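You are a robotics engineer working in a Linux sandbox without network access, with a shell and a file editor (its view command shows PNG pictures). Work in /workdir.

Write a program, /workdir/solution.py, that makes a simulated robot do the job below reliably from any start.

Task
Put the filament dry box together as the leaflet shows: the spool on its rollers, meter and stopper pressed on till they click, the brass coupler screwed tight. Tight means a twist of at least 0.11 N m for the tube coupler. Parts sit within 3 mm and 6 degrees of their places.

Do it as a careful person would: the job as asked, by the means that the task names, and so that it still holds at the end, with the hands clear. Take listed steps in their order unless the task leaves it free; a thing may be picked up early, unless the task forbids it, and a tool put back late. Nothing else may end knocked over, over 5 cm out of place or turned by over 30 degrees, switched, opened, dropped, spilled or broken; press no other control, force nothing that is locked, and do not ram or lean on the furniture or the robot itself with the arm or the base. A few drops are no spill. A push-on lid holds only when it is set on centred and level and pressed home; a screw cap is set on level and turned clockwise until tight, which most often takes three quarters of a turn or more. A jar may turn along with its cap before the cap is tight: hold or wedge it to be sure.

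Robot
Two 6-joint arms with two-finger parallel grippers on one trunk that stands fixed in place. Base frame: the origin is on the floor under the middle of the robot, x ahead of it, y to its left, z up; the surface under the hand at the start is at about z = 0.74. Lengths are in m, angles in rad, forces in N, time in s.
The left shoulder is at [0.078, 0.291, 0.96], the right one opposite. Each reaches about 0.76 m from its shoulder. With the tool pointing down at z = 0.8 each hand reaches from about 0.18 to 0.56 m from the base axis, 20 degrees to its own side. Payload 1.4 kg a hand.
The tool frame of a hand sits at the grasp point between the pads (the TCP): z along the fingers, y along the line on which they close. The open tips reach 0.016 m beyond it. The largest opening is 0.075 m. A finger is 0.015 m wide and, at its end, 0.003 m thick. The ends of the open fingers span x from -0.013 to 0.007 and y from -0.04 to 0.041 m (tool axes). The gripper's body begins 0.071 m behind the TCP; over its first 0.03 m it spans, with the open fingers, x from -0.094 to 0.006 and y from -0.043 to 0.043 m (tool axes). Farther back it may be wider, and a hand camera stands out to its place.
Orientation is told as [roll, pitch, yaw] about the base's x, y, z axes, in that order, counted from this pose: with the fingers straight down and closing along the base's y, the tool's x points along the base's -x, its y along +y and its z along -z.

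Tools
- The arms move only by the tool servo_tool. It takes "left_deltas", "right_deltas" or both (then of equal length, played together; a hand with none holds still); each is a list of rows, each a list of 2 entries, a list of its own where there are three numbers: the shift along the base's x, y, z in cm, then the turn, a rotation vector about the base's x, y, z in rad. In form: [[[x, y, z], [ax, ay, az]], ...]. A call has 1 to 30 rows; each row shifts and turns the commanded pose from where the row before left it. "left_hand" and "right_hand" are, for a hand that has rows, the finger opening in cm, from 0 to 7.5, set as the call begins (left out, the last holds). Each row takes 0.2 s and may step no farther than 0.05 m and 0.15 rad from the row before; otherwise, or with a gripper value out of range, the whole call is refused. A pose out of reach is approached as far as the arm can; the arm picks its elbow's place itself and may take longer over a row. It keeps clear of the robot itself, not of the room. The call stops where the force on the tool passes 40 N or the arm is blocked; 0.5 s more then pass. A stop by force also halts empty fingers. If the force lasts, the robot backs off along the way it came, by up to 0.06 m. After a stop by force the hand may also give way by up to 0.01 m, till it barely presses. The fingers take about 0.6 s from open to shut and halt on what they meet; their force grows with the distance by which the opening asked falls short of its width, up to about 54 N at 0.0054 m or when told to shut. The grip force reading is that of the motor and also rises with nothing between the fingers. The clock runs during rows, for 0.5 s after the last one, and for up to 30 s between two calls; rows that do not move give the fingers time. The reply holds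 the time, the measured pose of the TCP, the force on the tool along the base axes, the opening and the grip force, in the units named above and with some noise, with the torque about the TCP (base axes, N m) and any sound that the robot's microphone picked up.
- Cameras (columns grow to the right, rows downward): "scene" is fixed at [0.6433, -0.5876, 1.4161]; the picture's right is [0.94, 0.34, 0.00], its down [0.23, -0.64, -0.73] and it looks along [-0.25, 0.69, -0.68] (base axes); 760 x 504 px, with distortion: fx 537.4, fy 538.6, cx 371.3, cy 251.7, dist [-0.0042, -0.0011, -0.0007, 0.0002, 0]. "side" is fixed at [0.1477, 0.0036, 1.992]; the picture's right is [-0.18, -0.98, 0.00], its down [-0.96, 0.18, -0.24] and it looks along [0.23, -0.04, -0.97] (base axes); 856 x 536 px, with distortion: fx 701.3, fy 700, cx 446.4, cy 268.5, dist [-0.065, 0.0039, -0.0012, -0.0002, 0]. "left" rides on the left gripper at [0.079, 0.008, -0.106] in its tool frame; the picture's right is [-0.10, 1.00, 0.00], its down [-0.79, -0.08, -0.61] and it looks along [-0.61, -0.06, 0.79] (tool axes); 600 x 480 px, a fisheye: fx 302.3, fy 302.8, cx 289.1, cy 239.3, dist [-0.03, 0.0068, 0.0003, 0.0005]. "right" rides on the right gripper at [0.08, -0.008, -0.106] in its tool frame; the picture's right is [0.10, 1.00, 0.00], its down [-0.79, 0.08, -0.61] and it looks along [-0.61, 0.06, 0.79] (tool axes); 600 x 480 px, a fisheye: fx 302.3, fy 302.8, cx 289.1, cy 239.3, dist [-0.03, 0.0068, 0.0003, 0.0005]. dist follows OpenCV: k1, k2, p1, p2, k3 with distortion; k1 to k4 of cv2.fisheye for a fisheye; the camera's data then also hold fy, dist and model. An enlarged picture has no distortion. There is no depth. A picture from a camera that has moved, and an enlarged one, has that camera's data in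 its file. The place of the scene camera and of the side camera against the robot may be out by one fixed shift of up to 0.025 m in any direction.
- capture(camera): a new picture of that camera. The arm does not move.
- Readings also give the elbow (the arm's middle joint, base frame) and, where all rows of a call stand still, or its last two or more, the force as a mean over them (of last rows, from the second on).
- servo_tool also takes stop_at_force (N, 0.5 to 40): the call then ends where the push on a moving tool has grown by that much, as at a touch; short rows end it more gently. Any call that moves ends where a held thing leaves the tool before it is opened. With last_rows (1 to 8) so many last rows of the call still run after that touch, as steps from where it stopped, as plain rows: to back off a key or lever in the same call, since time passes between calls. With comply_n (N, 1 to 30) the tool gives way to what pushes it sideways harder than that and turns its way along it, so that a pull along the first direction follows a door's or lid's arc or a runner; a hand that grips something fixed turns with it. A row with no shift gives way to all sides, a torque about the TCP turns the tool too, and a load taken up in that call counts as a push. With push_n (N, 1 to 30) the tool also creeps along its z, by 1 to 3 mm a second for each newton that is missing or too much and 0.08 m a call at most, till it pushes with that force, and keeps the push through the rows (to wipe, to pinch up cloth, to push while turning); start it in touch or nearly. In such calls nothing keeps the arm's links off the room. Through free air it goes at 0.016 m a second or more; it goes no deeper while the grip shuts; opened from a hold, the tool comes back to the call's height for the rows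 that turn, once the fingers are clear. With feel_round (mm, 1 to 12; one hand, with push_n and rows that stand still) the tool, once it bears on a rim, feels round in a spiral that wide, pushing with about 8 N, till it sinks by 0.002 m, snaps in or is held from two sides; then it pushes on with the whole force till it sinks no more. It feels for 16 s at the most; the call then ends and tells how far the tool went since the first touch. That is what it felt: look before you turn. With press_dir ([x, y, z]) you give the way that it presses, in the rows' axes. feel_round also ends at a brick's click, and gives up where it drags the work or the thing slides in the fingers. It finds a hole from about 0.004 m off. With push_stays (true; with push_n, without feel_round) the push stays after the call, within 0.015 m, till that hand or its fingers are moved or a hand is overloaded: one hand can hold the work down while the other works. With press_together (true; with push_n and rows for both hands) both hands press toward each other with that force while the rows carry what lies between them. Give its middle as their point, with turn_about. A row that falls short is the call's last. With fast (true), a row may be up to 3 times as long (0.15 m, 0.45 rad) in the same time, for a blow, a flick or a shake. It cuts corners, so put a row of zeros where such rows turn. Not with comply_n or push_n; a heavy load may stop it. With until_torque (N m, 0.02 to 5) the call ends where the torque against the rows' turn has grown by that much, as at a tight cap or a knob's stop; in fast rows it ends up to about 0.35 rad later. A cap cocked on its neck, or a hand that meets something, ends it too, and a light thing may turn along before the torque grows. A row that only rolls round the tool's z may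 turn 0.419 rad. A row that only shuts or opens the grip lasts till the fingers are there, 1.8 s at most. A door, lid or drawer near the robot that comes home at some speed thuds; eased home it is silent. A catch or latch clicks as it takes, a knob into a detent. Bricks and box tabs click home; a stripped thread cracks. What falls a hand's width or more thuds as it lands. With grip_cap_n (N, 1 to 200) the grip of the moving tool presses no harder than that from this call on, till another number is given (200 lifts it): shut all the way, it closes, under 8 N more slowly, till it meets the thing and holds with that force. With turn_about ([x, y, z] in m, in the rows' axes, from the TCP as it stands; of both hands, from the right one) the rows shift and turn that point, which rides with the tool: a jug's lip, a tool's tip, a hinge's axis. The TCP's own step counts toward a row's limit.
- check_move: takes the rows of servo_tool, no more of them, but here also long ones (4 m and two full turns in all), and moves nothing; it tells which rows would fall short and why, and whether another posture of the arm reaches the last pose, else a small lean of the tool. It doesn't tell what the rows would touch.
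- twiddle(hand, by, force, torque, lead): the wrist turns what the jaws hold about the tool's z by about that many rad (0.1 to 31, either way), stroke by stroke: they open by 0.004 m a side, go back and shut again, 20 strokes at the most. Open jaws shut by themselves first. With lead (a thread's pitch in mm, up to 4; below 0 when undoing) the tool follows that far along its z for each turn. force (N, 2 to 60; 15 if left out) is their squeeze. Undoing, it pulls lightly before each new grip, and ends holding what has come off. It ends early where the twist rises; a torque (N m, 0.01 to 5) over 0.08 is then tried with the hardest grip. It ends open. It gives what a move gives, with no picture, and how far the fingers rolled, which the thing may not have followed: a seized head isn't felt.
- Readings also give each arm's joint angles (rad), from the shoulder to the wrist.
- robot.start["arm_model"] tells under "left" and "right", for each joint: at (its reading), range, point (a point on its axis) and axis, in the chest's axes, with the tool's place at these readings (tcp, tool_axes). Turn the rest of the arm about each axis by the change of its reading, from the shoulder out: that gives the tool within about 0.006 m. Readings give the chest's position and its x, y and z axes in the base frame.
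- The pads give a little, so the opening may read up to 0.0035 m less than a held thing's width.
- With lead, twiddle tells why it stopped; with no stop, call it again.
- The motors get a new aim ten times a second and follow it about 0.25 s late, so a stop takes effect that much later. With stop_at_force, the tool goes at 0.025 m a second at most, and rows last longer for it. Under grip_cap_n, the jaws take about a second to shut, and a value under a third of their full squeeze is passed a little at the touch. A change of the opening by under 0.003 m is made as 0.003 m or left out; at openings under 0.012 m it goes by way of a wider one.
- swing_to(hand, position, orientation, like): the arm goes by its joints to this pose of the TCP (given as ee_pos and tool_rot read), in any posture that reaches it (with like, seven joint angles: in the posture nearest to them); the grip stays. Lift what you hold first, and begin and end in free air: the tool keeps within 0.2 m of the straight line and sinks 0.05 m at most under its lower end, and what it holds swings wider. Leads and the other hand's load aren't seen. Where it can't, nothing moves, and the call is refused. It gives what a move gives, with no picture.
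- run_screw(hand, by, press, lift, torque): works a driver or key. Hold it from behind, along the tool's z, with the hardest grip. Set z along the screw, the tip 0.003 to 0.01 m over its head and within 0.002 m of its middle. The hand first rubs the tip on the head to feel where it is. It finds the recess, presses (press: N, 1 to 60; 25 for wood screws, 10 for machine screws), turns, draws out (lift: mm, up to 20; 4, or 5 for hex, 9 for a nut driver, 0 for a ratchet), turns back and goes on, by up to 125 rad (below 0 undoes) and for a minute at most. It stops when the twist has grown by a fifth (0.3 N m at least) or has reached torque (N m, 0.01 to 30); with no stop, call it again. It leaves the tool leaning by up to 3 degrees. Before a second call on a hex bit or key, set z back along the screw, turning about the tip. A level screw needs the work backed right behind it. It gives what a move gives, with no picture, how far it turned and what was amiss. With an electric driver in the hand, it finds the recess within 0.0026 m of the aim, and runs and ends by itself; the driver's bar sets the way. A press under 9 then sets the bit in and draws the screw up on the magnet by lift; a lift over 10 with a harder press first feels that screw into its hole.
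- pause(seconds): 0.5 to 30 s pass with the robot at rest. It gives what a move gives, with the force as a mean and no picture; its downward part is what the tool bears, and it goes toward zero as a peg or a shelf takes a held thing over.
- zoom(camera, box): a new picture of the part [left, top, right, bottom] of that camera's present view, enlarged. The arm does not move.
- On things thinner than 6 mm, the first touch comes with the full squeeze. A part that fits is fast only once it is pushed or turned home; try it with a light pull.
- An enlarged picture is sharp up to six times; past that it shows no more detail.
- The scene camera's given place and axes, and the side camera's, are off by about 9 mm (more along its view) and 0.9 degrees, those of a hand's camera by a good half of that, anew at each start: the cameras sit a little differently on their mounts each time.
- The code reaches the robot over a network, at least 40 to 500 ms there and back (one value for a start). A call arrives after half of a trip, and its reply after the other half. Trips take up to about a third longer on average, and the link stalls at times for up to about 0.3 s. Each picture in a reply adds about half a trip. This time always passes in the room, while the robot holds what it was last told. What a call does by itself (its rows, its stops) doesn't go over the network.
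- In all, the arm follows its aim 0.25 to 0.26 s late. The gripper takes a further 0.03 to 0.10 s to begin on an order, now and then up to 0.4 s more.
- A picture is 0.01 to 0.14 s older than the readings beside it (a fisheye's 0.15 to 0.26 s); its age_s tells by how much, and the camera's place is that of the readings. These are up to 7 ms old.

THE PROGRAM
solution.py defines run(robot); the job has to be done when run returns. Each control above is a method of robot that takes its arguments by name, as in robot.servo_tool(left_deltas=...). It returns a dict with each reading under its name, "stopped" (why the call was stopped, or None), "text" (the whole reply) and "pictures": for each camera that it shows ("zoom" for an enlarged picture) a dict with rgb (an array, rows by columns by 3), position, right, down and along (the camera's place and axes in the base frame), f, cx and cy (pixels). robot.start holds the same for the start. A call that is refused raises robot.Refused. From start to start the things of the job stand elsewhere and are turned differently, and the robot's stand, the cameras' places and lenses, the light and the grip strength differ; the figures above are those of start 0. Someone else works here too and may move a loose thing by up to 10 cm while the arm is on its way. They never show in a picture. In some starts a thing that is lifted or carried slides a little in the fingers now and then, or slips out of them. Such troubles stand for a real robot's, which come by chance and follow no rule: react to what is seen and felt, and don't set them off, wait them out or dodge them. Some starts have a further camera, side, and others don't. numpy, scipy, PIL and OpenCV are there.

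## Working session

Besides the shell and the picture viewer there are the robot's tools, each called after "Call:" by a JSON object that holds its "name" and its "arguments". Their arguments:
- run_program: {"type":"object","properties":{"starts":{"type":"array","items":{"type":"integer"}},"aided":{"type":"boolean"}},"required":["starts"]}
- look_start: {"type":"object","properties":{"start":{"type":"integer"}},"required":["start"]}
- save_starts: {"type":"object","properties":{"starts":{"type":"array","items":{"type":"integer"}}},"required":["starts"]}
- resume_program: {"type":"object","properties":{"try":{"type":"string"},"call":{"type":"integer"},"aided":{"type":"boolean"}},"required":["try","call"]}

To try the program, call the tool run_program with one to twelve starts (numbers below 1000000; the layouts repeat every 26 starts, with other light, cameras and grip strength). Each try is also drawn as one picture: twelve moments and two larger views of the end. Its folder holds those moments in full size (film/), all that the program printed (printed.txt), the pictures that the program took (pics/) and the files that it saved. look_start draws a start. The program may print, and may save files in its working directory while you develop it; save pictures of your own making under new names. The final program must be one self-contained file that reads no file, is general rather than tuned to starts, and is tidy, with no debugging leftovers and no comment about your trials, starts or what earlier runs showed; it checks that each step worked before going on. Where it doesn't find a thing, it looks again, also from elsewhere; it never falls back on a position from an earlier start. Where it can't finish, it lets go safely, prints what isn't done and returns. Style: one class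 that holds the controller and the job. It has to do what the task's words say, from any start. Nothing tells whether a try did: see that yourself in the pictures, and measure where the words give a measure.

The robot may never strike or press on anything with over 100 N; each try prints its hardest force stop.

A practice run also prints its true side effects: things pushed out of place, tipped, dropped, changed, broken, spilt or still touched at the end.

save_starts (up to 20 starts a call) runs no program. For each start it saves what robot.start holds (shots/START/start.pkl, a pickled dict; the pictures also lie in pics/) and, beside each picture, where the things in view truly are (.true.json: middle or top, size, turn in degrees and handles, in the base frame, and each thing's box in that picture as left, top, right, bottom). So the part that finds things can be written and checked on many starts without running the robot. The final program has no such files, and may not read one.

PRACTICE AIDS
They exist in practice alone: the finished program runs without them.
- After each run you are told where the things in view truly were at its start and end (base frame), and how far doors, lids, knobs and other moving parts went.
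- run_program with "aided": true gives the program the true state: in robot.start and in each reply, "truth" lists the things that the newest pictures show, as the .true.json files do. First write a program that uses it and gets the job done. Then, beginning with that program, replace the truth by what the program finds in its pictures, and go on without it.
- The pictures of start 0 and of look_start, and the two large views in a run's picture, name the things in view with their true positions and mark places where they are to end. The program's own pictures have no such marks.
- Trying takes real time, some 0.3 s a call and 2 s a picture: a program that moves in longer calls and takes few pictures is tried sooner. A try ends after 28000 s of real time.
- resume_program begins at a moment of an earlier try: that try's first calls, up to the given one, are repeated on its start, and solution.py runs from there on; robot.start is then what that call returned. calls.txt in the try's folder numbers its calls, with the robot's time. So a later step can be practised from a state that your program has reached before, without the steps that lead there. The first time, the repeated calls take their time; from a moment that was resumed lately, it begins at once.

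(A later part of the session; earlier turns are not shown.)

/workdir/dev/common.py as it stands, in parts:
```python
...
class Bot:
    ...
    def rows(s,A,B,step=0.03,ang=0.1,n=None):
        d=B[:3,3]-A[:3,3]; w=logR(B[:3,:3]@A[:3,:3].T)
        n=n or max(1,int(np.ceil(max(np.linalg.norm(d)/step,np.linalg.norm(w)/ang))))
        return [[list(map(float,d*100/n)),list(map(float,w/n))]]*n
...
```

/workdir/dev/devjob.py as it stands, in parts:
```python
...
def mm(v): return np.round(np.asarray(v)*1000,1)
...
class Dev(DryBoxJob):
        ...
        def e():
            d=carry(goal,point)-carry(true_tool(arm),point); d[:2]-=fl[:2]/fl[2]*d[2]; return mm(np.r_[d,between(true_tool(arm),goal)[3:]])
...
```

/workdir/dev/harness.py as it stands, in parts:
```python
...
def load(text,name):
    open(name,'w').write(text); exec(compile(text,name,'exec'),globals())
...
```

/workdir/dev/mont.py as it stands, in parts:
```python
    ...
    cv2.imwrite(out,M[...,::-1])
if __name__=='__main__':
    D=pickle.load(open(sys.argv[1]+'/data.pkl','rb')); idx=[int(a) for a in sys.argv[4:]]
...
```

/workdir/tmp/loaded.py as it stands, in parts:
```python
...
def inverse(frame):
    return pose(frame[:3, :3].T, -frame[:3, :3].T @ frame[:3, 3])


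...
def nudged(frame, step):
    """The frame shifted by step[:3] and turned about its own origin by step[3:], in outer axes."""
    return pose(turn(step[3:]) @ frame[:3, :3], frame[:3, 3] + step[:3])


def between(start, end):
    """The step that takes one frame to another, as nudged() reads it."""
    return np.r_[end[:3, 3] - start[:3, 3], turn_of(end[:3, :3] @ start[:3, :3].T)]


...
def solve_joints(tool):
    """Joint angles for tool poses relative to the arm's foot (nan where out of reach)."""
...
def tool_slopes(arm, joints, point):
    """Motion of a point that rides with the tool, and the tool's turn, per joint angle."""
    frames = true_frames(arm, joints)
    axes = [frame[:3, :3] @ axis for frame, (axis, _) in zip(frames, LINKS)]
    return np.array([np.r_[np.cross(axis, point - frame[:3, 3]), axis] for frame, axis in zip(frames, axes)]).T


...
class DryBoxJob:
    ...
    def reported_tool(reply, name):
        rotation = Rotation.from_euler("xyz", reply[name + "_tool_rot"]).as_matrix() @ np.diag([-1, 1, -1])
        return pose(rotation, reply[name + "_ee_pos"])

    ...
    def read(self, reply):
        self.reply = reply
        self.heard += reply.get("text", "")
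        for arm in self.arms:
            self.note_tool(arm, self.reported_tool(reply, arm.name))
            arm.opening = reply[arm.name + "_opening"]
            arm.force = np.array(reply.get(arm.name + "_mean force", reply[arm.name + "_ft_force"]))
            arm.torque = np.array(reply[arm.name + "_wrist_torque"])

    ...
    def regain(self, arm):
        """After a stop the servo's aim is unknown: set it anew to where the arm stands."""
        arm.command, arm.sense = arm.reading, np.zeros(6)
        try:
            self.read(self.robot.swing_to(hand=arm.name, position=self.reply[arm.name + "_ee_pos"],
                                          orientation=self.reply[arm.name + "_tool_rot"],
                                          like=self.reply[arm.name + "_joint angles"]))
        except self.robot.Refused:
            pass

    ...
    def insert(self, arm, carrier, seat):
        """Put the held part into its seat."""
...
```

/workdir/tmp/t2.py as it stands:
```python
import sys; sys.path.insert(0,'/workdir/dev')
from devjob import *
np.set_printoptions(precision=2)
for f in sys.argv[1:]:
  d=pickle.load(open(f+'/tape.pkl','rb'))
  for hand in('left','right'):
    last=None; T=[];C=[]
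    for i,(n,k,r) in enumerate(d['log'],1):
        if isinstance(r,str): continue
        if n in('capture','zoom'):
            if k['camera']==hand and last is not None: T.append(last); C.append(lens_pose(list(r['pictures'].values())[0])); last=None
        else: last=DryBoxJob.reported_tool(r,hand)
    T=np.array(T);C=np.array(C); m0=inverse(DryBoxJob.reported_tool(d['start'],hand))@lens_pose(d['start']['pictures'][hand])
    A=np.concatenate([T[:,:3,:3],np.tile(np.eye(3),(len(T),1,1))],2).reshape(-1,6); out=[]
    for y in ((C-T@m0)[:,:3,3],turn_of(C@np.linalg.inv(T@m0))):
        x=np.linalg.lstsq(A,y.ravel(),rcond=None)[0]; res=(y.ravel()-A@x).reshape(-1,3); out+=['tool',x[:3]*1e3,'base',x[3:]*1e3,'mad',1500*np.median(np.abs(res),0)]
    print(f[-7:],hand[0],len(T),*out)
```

```bash
cd /workdir && sed -i "s/out+=\['tool'.*/out+=['top',np.sort(length(res))[-4:]*1e3]/" tmp/t2.py && python3 tmp/t2.py runs/026_start* | awk '$3>30'
sed -n '/^\[839 /,/^\[990 /p' runs/026_start5/log.txt | grep -vE "settle|press|MOVED" | cut -c1-140 | tail -22; python3 - <<'E'
import pickle,numpy as np
d=pickle.load(open('/workdir/runs/026_start10/tape.pkl','rb'))
for i in range(816,823):
    n,k,r=d['log'][i-1]; T={t['name']:t for t in r.get('truth') or []}
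    if n=='servo_tool': print(i,len(k['right_deltas']),k.get('right_hand'),r['right_ee_pos'],r['right_ft_force'],r['right_wrist_torque'],r['right_opening'],[(T[x]['centre'],T[x]['yaw']) for x in('clear hood','tube coupler') if x in T])
E
```

```text
start10 r 155 top [0.67 1.29 2.14 2.65] top [3.34 3.56 4.44 7.04]
_start5 l 187 top [0.71 0.97 1.05 1.27] top [2.68 2.79 3.84 5.23]
_start5 r 40 top [0.45 0.5  0.95 1.03] top [1.84 1.86 2.07 3.19]
_start6 r 160 top [0.64 0.72 0.83 0.94] top [2.46 3.2  3.64 3.78]
_start7 l 139 top [0.91 1.05 1.25 1.35] top [3.2  3.44 3.81 6.02]
_start7 r 110 top [0.56 0.57 0.59 0.85] top [2.06 2.1  2.18 2.77]
[1042 1482s]   hold open 20.6 sup 0.33 seen 0.53 moved [ -0.1  -0.   -1.3  -1.9 -86.    1.2]
[1043 1482s]   refit hood sup 0.28 seen 0.09 moved [-1.  -0.1 -1.9  3.4  6.4  4.4]
[1043 1482s]   entered False [ 3.8 15. ] 6.4deg [([76.0, 13.7, 176.5], 163.0, 0)]
Trying again: the left arm doesn't reach there.
[1043 1482s]   entered False [ 3.8 15. ] 6.4deg [([76.0, 13.7, 176.5], 163.0, 0)]
Trying again: the left arm doesn't reach there.
[1043 1482s]   entered False [ 3.8 15. ] 6.4deg [([76.0, 13.7, 176.5], 163.0, 0)]
Trying again: the left arm doesn't reach there.
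[1043 1482s]   entered False [ 3.8 15. ] 6.4deg [([76.0, 13.7, 176.5], 163.0, 0)]
Trying again: the left arm doesn't reach there.
[1043 1482s]   entered False [ 3.8 15. ] 6.4deg [([76.0, 13.7, 176.5], 163.0, 0)]
Trying again: the left arm doesn't reach there.
[1043 1482s]   entered False [ 3.8 15. ] 6.4deg [([76.0, 13.7, 176.5], 163.0, 0)]
Trying again: the left arm doesn't reach there.
[1043 1482s]   entered False [ 3.8 15. ] 6.4deg [([76.0, 13.7, 176.5], 163.0, 0)]
Trying again: the left arm doesn't reach there.
Giving up: the coupler could not be fitted.
[1043 1482s]   entered False [ 3.8 15. ] 6.4deg [([76.0, 13.7, 176.5], 163.0, 0)]
[1044 1486s]   lower: off [  3.2   0.1 177.3] F [ 3.4 -4.   6.5] 1 steps
Not done: coupler.
[1048 1496s] checkpoint end
CPU 227.548807434
816 1 0 [0.5393, -0.1279, 0.9187] [-0.4, -0.6, 1.1] [-0.06, -0.01, -0.02] 0.0206 [([0.49, -0.064, 0.837], -60.0), ([0.542, -0.122, 0.907], 76.0)]
817 30 None [0.5386, -0.1254, 0.9204] [4.3, 0.7, 0.6] [-0.05, -0.05, 0.09] 0.0206 [([0.491, -0.065, 0.837], -60.0), ([0.543, -0.122, 0.907], 63.0)]
818 30 None [0.5391, -0.1189, 0.9192] [-4.6, -2.3, -1.1] [-0.19, -0.01, 0.09] 0.0206 [([0.491, -0.065, 0.838], -60.0), ([0.543, -0.123, 0.907], -10.0)]
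819 20 None [0.5466, -0.1157, 0.9182] [-8.0, -3.8, -2.0] [0.02, 0.13, -0.04] 0.0206 [([0.494, -0.065, 0.838], -59.0), ([0.546, -0.122, 0.907], -56.0)]
820 2 None [0.5523, -0.1155, 0.9206] [-6.3, -3.6, -5.0] [-0.05, -0.18, -0.09] 0.0206 [([0.497, -0.064, 0.839], -56.0), ([0.551, -0.119, 0.909], -56.0)]
821 1 3.06 [0.5628, -0.1111, 0.9369] [-3.3, -1.8, -0.4] [0.05, -0.15, 0.01] 0.0304 [([0.499, -0.063, 0.837], -56.0), ([0.555, -0.117, 0.906], -55.0)]
```

```bash
cd /workdir && cat > tmp/lead.py <<'E'
import sys; sys.path.insert(0,'/workdir/dev')
from devjob import *
def series(f,hand,upto=10**9):
    d=pickle.load(open(f+'/tape.pkl','rb')); job=DryBoxJob(Record(start=d['start'])); arm=job.arms[hand=='right']
    C=job.reported_tool(d['start'],hand); qprev=arm.reading; rows=[]; seg=0; sense=np.zeros(6); cprev=qprev
    for i,(n,k,r) in enumerate(d['log'],1):
        if i>upto: break
        if isinstance(r,str) or n in('capture','zoom'): continue
        T=job.reported_tool(r,hand); q=solve_joints(inverse(arm.foot)@T)
        if n=='swing_to' and k['hand']==hand or r.get('stopped') and hand in r['stopped']: C=T; seg+=1; continue
        if hand+'_deltas' not in k: continue
        for s,a in k[hand+'_deltas']: C=nudged(C,np.r_[np.array(s)/100,a])
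        c=solve_joints(inverse(arm.foot)@C); J=tool_slopes(arm,q,T[:3,3])
        F=np.r_[r.get(hand+'_mean force',r[hand+'_ft_force']),r[hand+'_wrist_torque']]
        rows.append(Record(i=i,seg=seg,q=q,c=c,J=J,tau=-J.T@F,dq=q-qprev,n=len(k[hand+'_deltas']),open=r[hand+'_opening'],F=F,off=between(T,C),qr=np.array(r[hand+'_joint angles']))); qprev=q
    return rows
if __name__=='__main__':
  for f,hand in (('runs/026_start10','right'),('runs/026_start7','right'),('runs/026_start7','left'),('runs/026_start5','left'),('runs/026_start6','right')):
    R=[r for r in series(f,hand) if r.seg==0 and np.abs(r.c-r.q).max()<0.09]
    L=np.array([r.c-r.q for r in R]); tau=np.array([r.tau for r in R]); Ji=np.array([np.linalg.inv(r.J) for r in R])
    # lead = tau/K + Jinv @ offset
    A=np.concatenate([tau[:,:,None]*np.eye(6),Ji],2).reshape(-1,12); y=L.ravel(); w=np.ones(len(y))
    for _ in range(5):
        x=np.linalg.lstsq(A*w[:,None],y*w,rcond=None)[0]; e=y-A@x; w=1/np.sqrt(1+(e/0.005)**2)
    print(f[-7:],hand,len(R),'K',1/x[:6],'off',mm(x[6:]),'res',mm(1.5*np.median(np.abs(e.reshape(-1,6)),0)),'lead rms',mm(L.std(0)))
E
python3 tmp/lead.py
```

```text
start10 right 161 K [  47.8   81.2   87.3 -406.5   38.8   10.3] off [  2.7   1.2   0.1   4.4 -11.6  -0.7] res [ 4.6 26.   6.9  9.6 15.9 15.2] lead rms [ 6.5 25.6 13.4 18.1 13.1 14.7]
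_start7 right 144 K [  260.    152.2    99.6 -6128.9    11.2    21.4] off [ 2.5  1.  -0.3  2.  -6.7  1.7] res [ 5.7 34.9 10.1 11.3 21.2 14.1] lead rms [ 4.6 26.7 16.4 14.8 20.6 12.8]
_start7 left 275 K [  62.1  214.5   81.9 -158.5   13.6   19.2] off [ 1.  -1.  -0.1 -6.4 -4.4  1.6] res [ 6.4 34.5 10.  14.9 18.5 16.8] lead rms [ 7.8 29.1 15.9 17.3 18.7 14.5]
_start5 left 515 K [ 70.7 152.1 101.5 -99.6  11.6  28.3] off [ 2.2  1.9 -2.2  4.3 -1.2  4.9] res [ 5.7 28.   8.4 10.2 19.4 15.7] lead rms [ 7.5 27.2 15.9 21.7 18.9 11.5]
_start6 right 463 K [  94.7  105.1   84.3 -209.7 -930.4   30.3] off [ 1.4  0.5 -1.8 -4.7  1.8 -3.5] res [ 6.3 24.5 12.7 13.1 18.9 12.4] lead rms [ 6.1 26.4 18.2 15.3 17.4 13. ]
```

```bash
cd /workdir && cat > tmp/t3.py <<'E'
from lead import *
R=series('runs/026_start10','right')
for r in R:
    if 803<=r.i<=823: print(r.i,r.n,'q',r.q.round(2).tolist(),'dq',np.sign((r.dq*300).round()).astype(int),'lead',mm(r.c-r.q).round().astype(int),'off',mm(r.off[:3]).round(),'F',r.F[:3])
for f,hand in (('runs/026_start10','right'),('runs/026_start7','right'),('runs/026_start7','left'),('runs/026_start5','left'),('runs/026_start6','right')):
  S=series(f,hand)
  for seg in sorted({r.seg for r in S}):
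    R=[r for r in S if r.seg==seg and np.abs(r.c-r.q).max()<0.12 and r.n>3 and r.open>0.025 and not 0.037<r.open<0.05]
    if len(R)<20: continue
    L=np.array([r.c-r.q for r in R]); s=np.array([np.sign(r.dq) for r in R]); Ji=np.array([np.linalg.inv(r.J) for r in R]); ok=np.array([np.abs(r.dq)>0.01 for r in R]).ravel()
    A=np.concatenate([s[:,:,None]*np.eye(6),np.tile(np.eye(6),(len(R),1,1)),Ji[:,:,:3]],2).reshape(-1,15); y=L.ravel(); w=ok*1.
    for _ in range(5):
        x=np.linalg.lstsq(A*w[:,None],y*w,rcond=None)[0]; e=y-A@x; w=ok/np.sqrt(1+(e/0.005)**2)
    e=np.where(ok,e,np.nan).reshape(-1,6)
    print(f[-7:],hand,seg,len(R),'band',mm(x[:6]).round(),'droop',mm(x[6:12]).round(),'off',mm(x[12:]),'res',mm(1.5*np.nanmedian(np.abs(e),0)).round())
E
cd tmp && ln -sfn ../runs runs && python3 t3.py
```

```text
803 2 q [0.5, 1.07, 0.49, 1.5, -0.68, 1.53] dq [-1  1 -1  1  1  0] lead [ -7 -55  81 -47   1   6] off [ 1. -4.  6.] F [-6.  -3.4 -4.6]
804 1 q [0.5, 1.06, 0.45, 1.49, -0.68, 1.53] dq [ 0 -1 -1 -1  0  0] lead [ -8 -52 124 -40   0   6] off [-7. -8. -6.] F [-5.6 -3.2 -1.7]
806 30 q [0.18, 0.55, 1.05, 1.16, 0.65, -0.73] dq [-1 -1  1 -1  1 -1] lead [-17 -14  45 -34 -15 -29] off [  4. -10.  -7.] F [0.8 0.6 0.4]
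807 5 q [0.16, 0.68, 1.08, 1.03, 0.62, -0.94] dq [-1  1  1 -1 -1 -1] lead [-18 -11  56 -35 -16  -6] off [ -1. -12. -11.] F [-0.5  0.6  1.1]
809 4 q [0.19, 0.68, 1.15, 0.93, 0.61, -0.93] dq [ 1 -1  1 -1 -1  1] lead [ -4 -64  49 -23 -14  23] off [-4. -4. 15.] F [6.2 0.1 0.6]
810 6 q [0.21, 0.7, 1.18, 0.87, 0.6, -0.91] dq [ 1  1  1 -1 -1  1] lead [  0  -3  44 -21 -17  27] off [ -6.  -4. -12.] F [ 0.2 -0.5  2.3]
812 3 q [0.22, 0.71, 1.18, 0.86, 0.6, -0.9] dq [ 1  1  1 -1 -1  1] lead [ -3  -9  42 -18 -18  21] off [-5. -5. -9.] F [-1.6 -0.9  0.2]
813 3 q [0.21, 0.71, 1.17, 0.87, 0.6, -0.9] dq [-1  1 -1  1 -1  0] lead [-16 -12  48 -24 -15  24] off [ -3. -11.  -8.] F [-1.7  0.1  0.8]
814 3 q [0.21, 0.71, 1.18, 0.87, 0.62, -0.9] dq [ 0 -1  1 -1  1  1] lead [-16  -9  44 -20  19  20] off [-5. -6. -7.] F [-1.4 -0.2  0.7]
815 1 q [0.21, 0.71, 1.18, 0.87, 0.62, -0.9] dq [0 0 0 0 1 0] lead [-16 -10  44 -19  17  20] off [-5. -6. -7.] F [-1.6  0.   0.6]
816 1 q [0.21, 0.71, 1.18, 0.87, 0.62, -0.9] dq [0 0 0 0 0 0] lead [-16 -10  44 -19  17  20] off [-5. -6. -7.] F [-1.2  0.3  1.8]
817 30 q [0.23, 0.6, 1.38, 0.63, 0.52, -0.62] dq [ 1 -1  1 -1 -1  1] lead [ -3 -62  49 -30 -25  34] off [-3. -5. 15.] F [4.5 0.6 0.7]
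818 30 q [0.44, 0.54, 1.48, 0.5, -0.39, 0.6] dq [ 1 -1  1 -1 -1  1] lead [  0  -2  -8  13 -32  55] off [ 2. -3.  4.] F [-4.6 -2.3 -1.1]
819 20 q [0.5, 1.07, 0.48, 1.5, -0.68, 1.56] dq [ 1  1 -1  1 -1  1] lead [  2 -49  88 -30 -40  50] off [-1. -6.  4.] F [-6.4 -3.9 -2.5]
820 2 q [0.49, 1.08, 0.46, 1.49, -0.67, 1.55] dq [-1  1 -1 -1  1 -1] lead [-11 -44  55  -3   4  14] off [-4. -8.  7.] F [-6.3 -3.6 -5. ]
821 1 q [0.49, 1.09, 0.38, 1.49, -0.67, 1.54] dq [-1  1 -1 -1  0 -1] lead [ -8 -52 129   1   3  25] off [-14. -12.  -9.] F [-4.6 -2.2 -1.7]
823 25 q [0.33, 0.6, 1.18, 0.84, 0.05, 0.02] dq [-1 -1  1 -1  1 -1] lead [ -7 -12  46 -23   9  -2] off [-4. -4. -8.] F [0.4 0.5 1.2]
start10 right 0 37 band [ 8. 22. 14. 14. 16. 16.] droop [ 1. -0.  0. -3.  0.  1.] off [ 0.5 -0.6  0.5] res [2. 4. 4. 4. 4. 2.]
_start7 right 0 29 band [ 6. 22. 13. 12. 18. 12.] droop [-2. -1. -2.  0. -1. -1.] off [ 1.2  0.5 -0.1] res [3. 4. 4. 3. 3. 5.]
_start7 right 6 39 band [ 5. 22. 14. 10. 18. 13.] droop [ -0.  -2.  12. -13.  -1.  -0.] off [ 0.4 -0.7  4.5] res [3. 5. 6. 5. 5. 4.]
_start7 left 0 57 band [ 9. 19. 15. 14. 17. 16.] droop [-1. -6.  3.  0.  1. -2.] off [ 0.3 -0.   0.9] res [3. 7. 6. 6. 5. 4.]
_start7 left 2 42 band [ 8. 22. 12. 15. 18. 15.] droop [ -0.  -4.  20. -22.   2.   0.] off [0.2 0.5 4.6] res [3. 4. 7. 5. 4. 4.]
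_start5 left 0 48 band [ 9. 21. 14. 16. 16. 12.] droop [ 1. -3.  2. -2.  0. -1.] off [1.5 1.  0.6] res [3. 8. 6. 6. 6. 4.]
_start6 right 0 54 band [ 8. 24. 16. 13. 14. 12.] droop [-1. -7. -0.  0. -0. -2.] off [1.7 0.8 0.2] res [2. 7. 5. 6. 3. 4.]
```

```bash
cd /workdir/tmp && cat > t3.py <<'E'
from lead import *
B=np.array([8,22,14,13,16,14])*1e-3
for f,hand in (('runs/026_start10','right'),('runs/026_start7','right'),('runs/026_start7','left'),('runs/026_start6','right'),('runs/025_start12','right')):
  S=series(f,hand); d=pickle.load(open(f+'/tape.pkl','rb'))
  for seg in sorted({r.seg for r in S}):
    first=min(r.i for r in S if r.seg==seg)
    R=[r for r in S if r.seg==seg and np.abs(r.c-r.q).max()<0.15 and r.n>3 and r.open>0.025 and not 0.037<r.open<0.05]
    if len(R)<3: continue
    L=np.array([r.c-r.q-B*np.sign(r.dq) for r in R]); Ji=np.array([np.linalg.inv(r.J) for r in R]); ok=np.array([np.abs(r.dq)>0.01 for r in R]).ravel()
    A=Ji.reshape(-1,6); y=L.ravel(); w=ok*1.
    for _ in range(5):
        x=np.linalg.lstsq(A*w[:,None],y*w,rcond=None)[0]; e=y-A@x; w=ok/np.sqrt(1+(e/0.005)**2)
    e=np.where(ok,e,np.nan).reshape(-1,6)
    why=[(n,(r.get('stopped') or '')[-95:-45]) for n,k,r in d['log'][max(0,first-8):first-1] if n=='swing_to' or r.get('stopped')][-1:]
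    print(f[-7:],hand,seg,first,len(R),'off',mm(x),'res',mm(1.5*np.nanmedian(np.abs(e),0)).round(),why)
d=pickle.load(open('runs/026_start7/tape.pkl','rb'))
for i,(n,k,r) in enumerate(d['log'],1):
    if n=='swing_to': print(i,k['position'],k['orientation'],'->',r[k['hand']+'_ee_pos'],r[k['hand']+'_tool_rot'],round(r['t']-d['log'][i-2][2]['t'],1),r['text'].split('\n')[0][:100])
E
python3 t3.py
```

```text
start10 right 0 3 37 off [ 0.9 -0.1  0.6  1.8 -2.3  0.1] res [2. 4. 4. 4. 3. 2.] []
start10 right 1 385 6 off [  2.2   2.   14.1 -11.6  25.1   4.9] res [ 5.  7. 33.  3.  7. 27.] [('servo_tool', 'd): the arm was blocked (hand on something outside')]
start10 right 2 451 3 off [  3.5   1.7  15.8  17.1 -38.4   0.7] res [4. 0. 1. 0. 0. 2.] [('servo_tool', 'd): the arm was blocked (hand on something outside')]
start10 right 3 600 3 off [  3.7   0.   15.8  14.7 -38.8  -8.9] res [2. 4. 4. 5. 4. 6.] [('servo_tool', 'd): the arm was blocked (hand on something outside')]
start10 right 4 620 3 off [  4.   -0.6  13.3   7.  -35.4   2.7] res [1. 1. 5. 4. 0. 3.] [('servo_tool', 'd): the arm was blocked (hand on something outside')]
_start7 right 0 3 29 off [ 1.4  0.3  0.3  0.1 -0.6  0.2] res [4. 5. 5. 4. 4. 3.] []
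_start7 right 1 626 7 off [  2.6  -0.3  11.8  20.  -23.8 -30.6] res [ 2.  0. 19. 10.  1.  7.] [('servo_tool', '6 (right hand): the torque grew by the amount aske')]
_start7 right 5 804 6 off [ -0.4  -5.5  -2.6 -27.3 -15.  -12.6] res [10. 18. 17. 50. 14. 34.] [('servo_tool', 'n row 14 (right hand): the held thing left the too')]
_start7 right 6 835 39 off [ 1.5 -0.9  2.1 -2.4 -4.2 -0. ] res [4. 6. 8. 8. 5. 5.] [('servo_tool', 'n row 12 (right hand): the held thing left the too')]
_start7 left 0 1 57 off [-0.2 -0.2  1.5  0.1 -1.7  0.4] res [3. 8. 8. 7. 4. 5.] []
_start7 left 2 838 42 off [ 0.8  0.2  0.6 -0.7 -4.9 -1.2] res [3. 6. 8. 4. 4. 5.] [('servo_tool', 'n row 12 (right hand): the held thing left the too')]
_start7 left 3 957 14 off [ 1.2  0.5 -0.2 -0.2 -1.3  2.3] res [2. 5. 4. 2. 4. 6.] [('swing_to', '')]
_start6 right 0 4 54 off [ 1.9  0.5  1.7 -0.8 -3.3  2.8] res [2. 7. 6. 6. 4. 5.] []
_start6 right 3 751 4 off [ 0.7 -0.  -0.  -1.4 -2.   0.4] res [2. 4. 2. 9. 5. 2.] [('servo_tool', '4 (right hand): the torque grew by the amount aske')]
start12 right 0 4 41 off [ 1.3 -0.4  0.3  0.3 -2.7 -1. ] res [4. 5. 4. 4. 4. 4.] []
start12 right 3 491 3 off [ 0.3  0.3  1.3 -1.9 -5.7  0.2] res [2. 3. 7. 2. 2. 1.] [('servo_tool', '7 (right hand): the torque grew by the amount aske')]
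762 [0.4847, -0.02, 0.9168] [-0.047, -0.763, -0.716] -> [0.4848, -0.0201, 0.9168] [-0.045, -0.762, -0.716] 0.9 t: 1605.2
956 [0.4749, 0.0408, 0.9779] [-0.199, 0.412, 0.908] -> [0.4755, 0.0416, 0.9778] [-0.199, 0.412, 0.908] 0.9 t: 2186.0
```

```bash
cd /workdir && cat dev/ov.py; sed -n '/^\[630 921s\] TAKE/,/^\[990 /p' runs/026_start5/log.txt | grep -E "hold|entered|TAKE|Trying|refit coupler" | awk '!/hold/ || ($NF+0>15 || $(NF-1)+0>25 || $(NF-1)+0<-25)' | cut -c1-130 | head -50; python3 dev/ov.py runs/026_start5 838 870 6 250
```

```text
"""montage of overlay shots: ov.py run first last [cols] [w]"""
import sys,glob,os; from mont import *
fs=[f for f in sorted(glob.glob(sys.argv[1]+'/o_*.jpg')) if int(sys.argv[2])<=int(os.path.basename(f)[2:6])<=int(sys.argv[3])]
mont([cv2.imread(f)[...,::-1] for f in fs],int(sys.argv[4]) if len(sys.argv)>4 else 5,int(sys.argv[5]) if len(sys.argv)>5 else 300,'/workdir/tmp/m.png',[os.path.basename(f)[2:-4] for f in fs])
[630 921s] TAKE coupler left cost 0.47 width 22 tilt 11 to hood
[632 927s]   refit coupler sup 0.51 seen 0.73 moved [ -4.   -1.    2.  -44.8 -25.2  -1.6]
[635 931s]   refit coupler sup 0.42 seen 0.76 moved [ 0.   0.  -0.2  1.7 -2.6 -0.3]
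[679 985s]   entered False [4.2 9.1] 1.3deg [([-71.9, -18.6, 168.5], -172.0, 1)]
[722 1030s]   entered False [2.8 9.3] 0.5deg [([-72.5, -16.5, 168.5], -172.0, 1)]
[764 1076s]   hold open 20.6 sup 0.49 seen 0.61 moved [   0.1    0.    -0.4   -5.  -124.6   -5.3]
[765 1076s]   entered False [5.  8.9] 6.6deg [([-71.3, -15.7, 168.5], -169.0, 6)]
[767 1079s]   hold open 20.6 sup 0.44 seen 0.62 moved [  -1.4   -0.4    0.4   29.2 -114.5   36.2]
[810 1127s]   entered False [3.8 9.2] 1.0deg [([-70.7, -17.8, 169.5], -166.0, 6)]
Trying again: the hood doesn't take the coupler.
[811 1129s]   entered False [ 0.8 16.8] 0.4deg [([-71.7, -17.6, 176.5], -166.0, 5)]
[816 1142s]   hold open 20.6 sup 0.39 seen 0.62 moved [  0.8   0.3  -0.2 -23.8  72.  -21.4]
[823 1153s]   refit coupler sup 0.52 seen 0.73 moved [ 1.1  0.5  1.5 -6.2 11.5 21.6]
[839 1192s] TAKE coupler left cost 0.67 width 22 tilt 29 to hood
[844 1210s]   refit coupler sup 0.68 seen 0.70 moved [-1.7 -2.8 -2.1 12.   5.7 14.2]
[847 1214s]   refit coupler sup 0.46 seen 0.70 moved [-0.2  1.3  0.2 -2.5  3.   9.4]
[870 1249s]   hold open 20.6 sup 0.27 seen 0.54 moved [  -2.2   -0.2   -1.     2.  -120.3   -2.5]
[891 1272s]   hold open 20.6 sup 0.32 seen 0.55 moved [  0.5   0.2  -0.9  -4.4 -70.3  -1.4]
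[901 1285s]   hold open 20.6 sup 0.32 seen 0.54 moved [ -0.1   0.2  -0.8 -10.8 -83.2   4.1]
[902 1285s]   entered False [ 4.  13.1] 6.6deg [([74.4, 16.1, 176.5], -46.0, 0)]
Trying again: the left arm doesn't reach there.
[902 1285s]   entered False [ 4.  13.1] 6.6deg [([74.4, 16.1, 176.5], -46.0, 0)]
[904 1288s]   hold open 20.6 sup 0.46 seen 0.54 moved [  3.1  -0.1  -5.2  17.4 116.5  -8.1]
[914 1307s]   refit coupler sup 0.70 seen 0.69 moved [-0.8 -1.2  0.7 -0.2 20.4 17.3]
[914 1307s] TAKE coupler left cost 0.66 width 22 tilt 29 to hood
[916 1314s]   refit coupler sup 0.67 seen 0.70 moved [ 0.9  5.   0.7 -6.1  0.3 35.4]
[919 1317s]   refit coupler sup 0.61 seen 0.70 moved [-0.9 -0.1 -1.   1.8  3.3 -9. ]
[936 1343s]   hold open 21.1 sup 0.28 seen 0.57 moved [ -1.7  -0.1   1.4  10.4 -88.1  -9.3]
[943 1351s]   hold open 21.1 sup 0.32 seen 0.57 moved [ -1.    0.2   0.6  -5.  -59.    2.3]
[950 1358s]   hold open 20.9 sup 0.34 seen 0.56 moved [ -0.4  -0.    0.1  -7.3 -35.9   5.6]
[957 1366s]   hold open 20.9 sup 0.32 seen 0.53 moved [ -2.3  -0.1  -1.4   2.6 -45.4  -0.2]
[964 1374s]   hold open 20.9 sup 0.31 seen 0.53 moved [  0.2  -0.   -1.1  -8.6 -32.4   3.4]
Trying again: the left arm doesn't reach there.
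[971 1383s]   entered False [ 2.4 11.8] 4.2deg [([76.4, 15.7, 176.5], 60.0, 2)]
[973 1385s]   hold open 20.9 sup 0.38 seen 0.53 moved [  0.3  -0.1  -1.6   5.6 -32.3  -2.3]
[975 1393s]   hold open 20.9 sup 0.51 seen 0.54 moved [  1.4   0.1  -2.4   5.7 128.8  -3.4]
[982 1403s]   refit coupler sup 0.65 seen 0.70 moved [ -1.5  -1.9   0.  -11.6  -4.1   8.7]
[982 1403s] TAKE coupler left cost 0.66 width 22 tilt 29 to hood
[984 1410s]   refit coupler sup 0.67 seen 0.70 moved [ 0.4  5.  -0.1 -2.3  2.9 30.5]
[987 1413s]   refit coupler sup 0.62 seen 0.70 moved [-0.2  0.2 -0.1  1.   2.  -4.5]
[1011 1447s]   hold open 20.6 sup 0.33 seen 0.57 moved [  -1.2   -0.2    0.     4.4 -128.2   -5.7]
[1025 1462s]   hold open 20.6 sup 0.33 seen 0.56 moved [ -0.4   0.    0.1   2.7 -62.5  -2.2]
[1032 1470s]   hold open 20.6 sup 0.33 seen 0.54 moved [ -1.3   0.2  -1.4  -0.1 -43.6  -0.4]
[1042 1482s]   hold open 20.6 sup 0.33 seen 0.53 moved [ -0.1  -0.   -1.3  -1.9 -86.    1.2]
[1043 1482s]   entered False [ 3.8 15. ] 6.4deg [([76.0, 13.7, 176.5], 163.0, 0)]
Trying again: the left arm doesn't reach there.
[1043 1482s]   entered False [ 3.8 15. ] 6.4deg [([76.0, 13.7, 176.5], 163.0, 0)]
Trying again: the left arm doesn't reach there.
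[1043 1482s]   entered False [ 3.8 15. ] 6.4deg [([76.0, 13.7, 176.5], 163.0, 0)]
Trying again: the left arm doesn't reach there.
```

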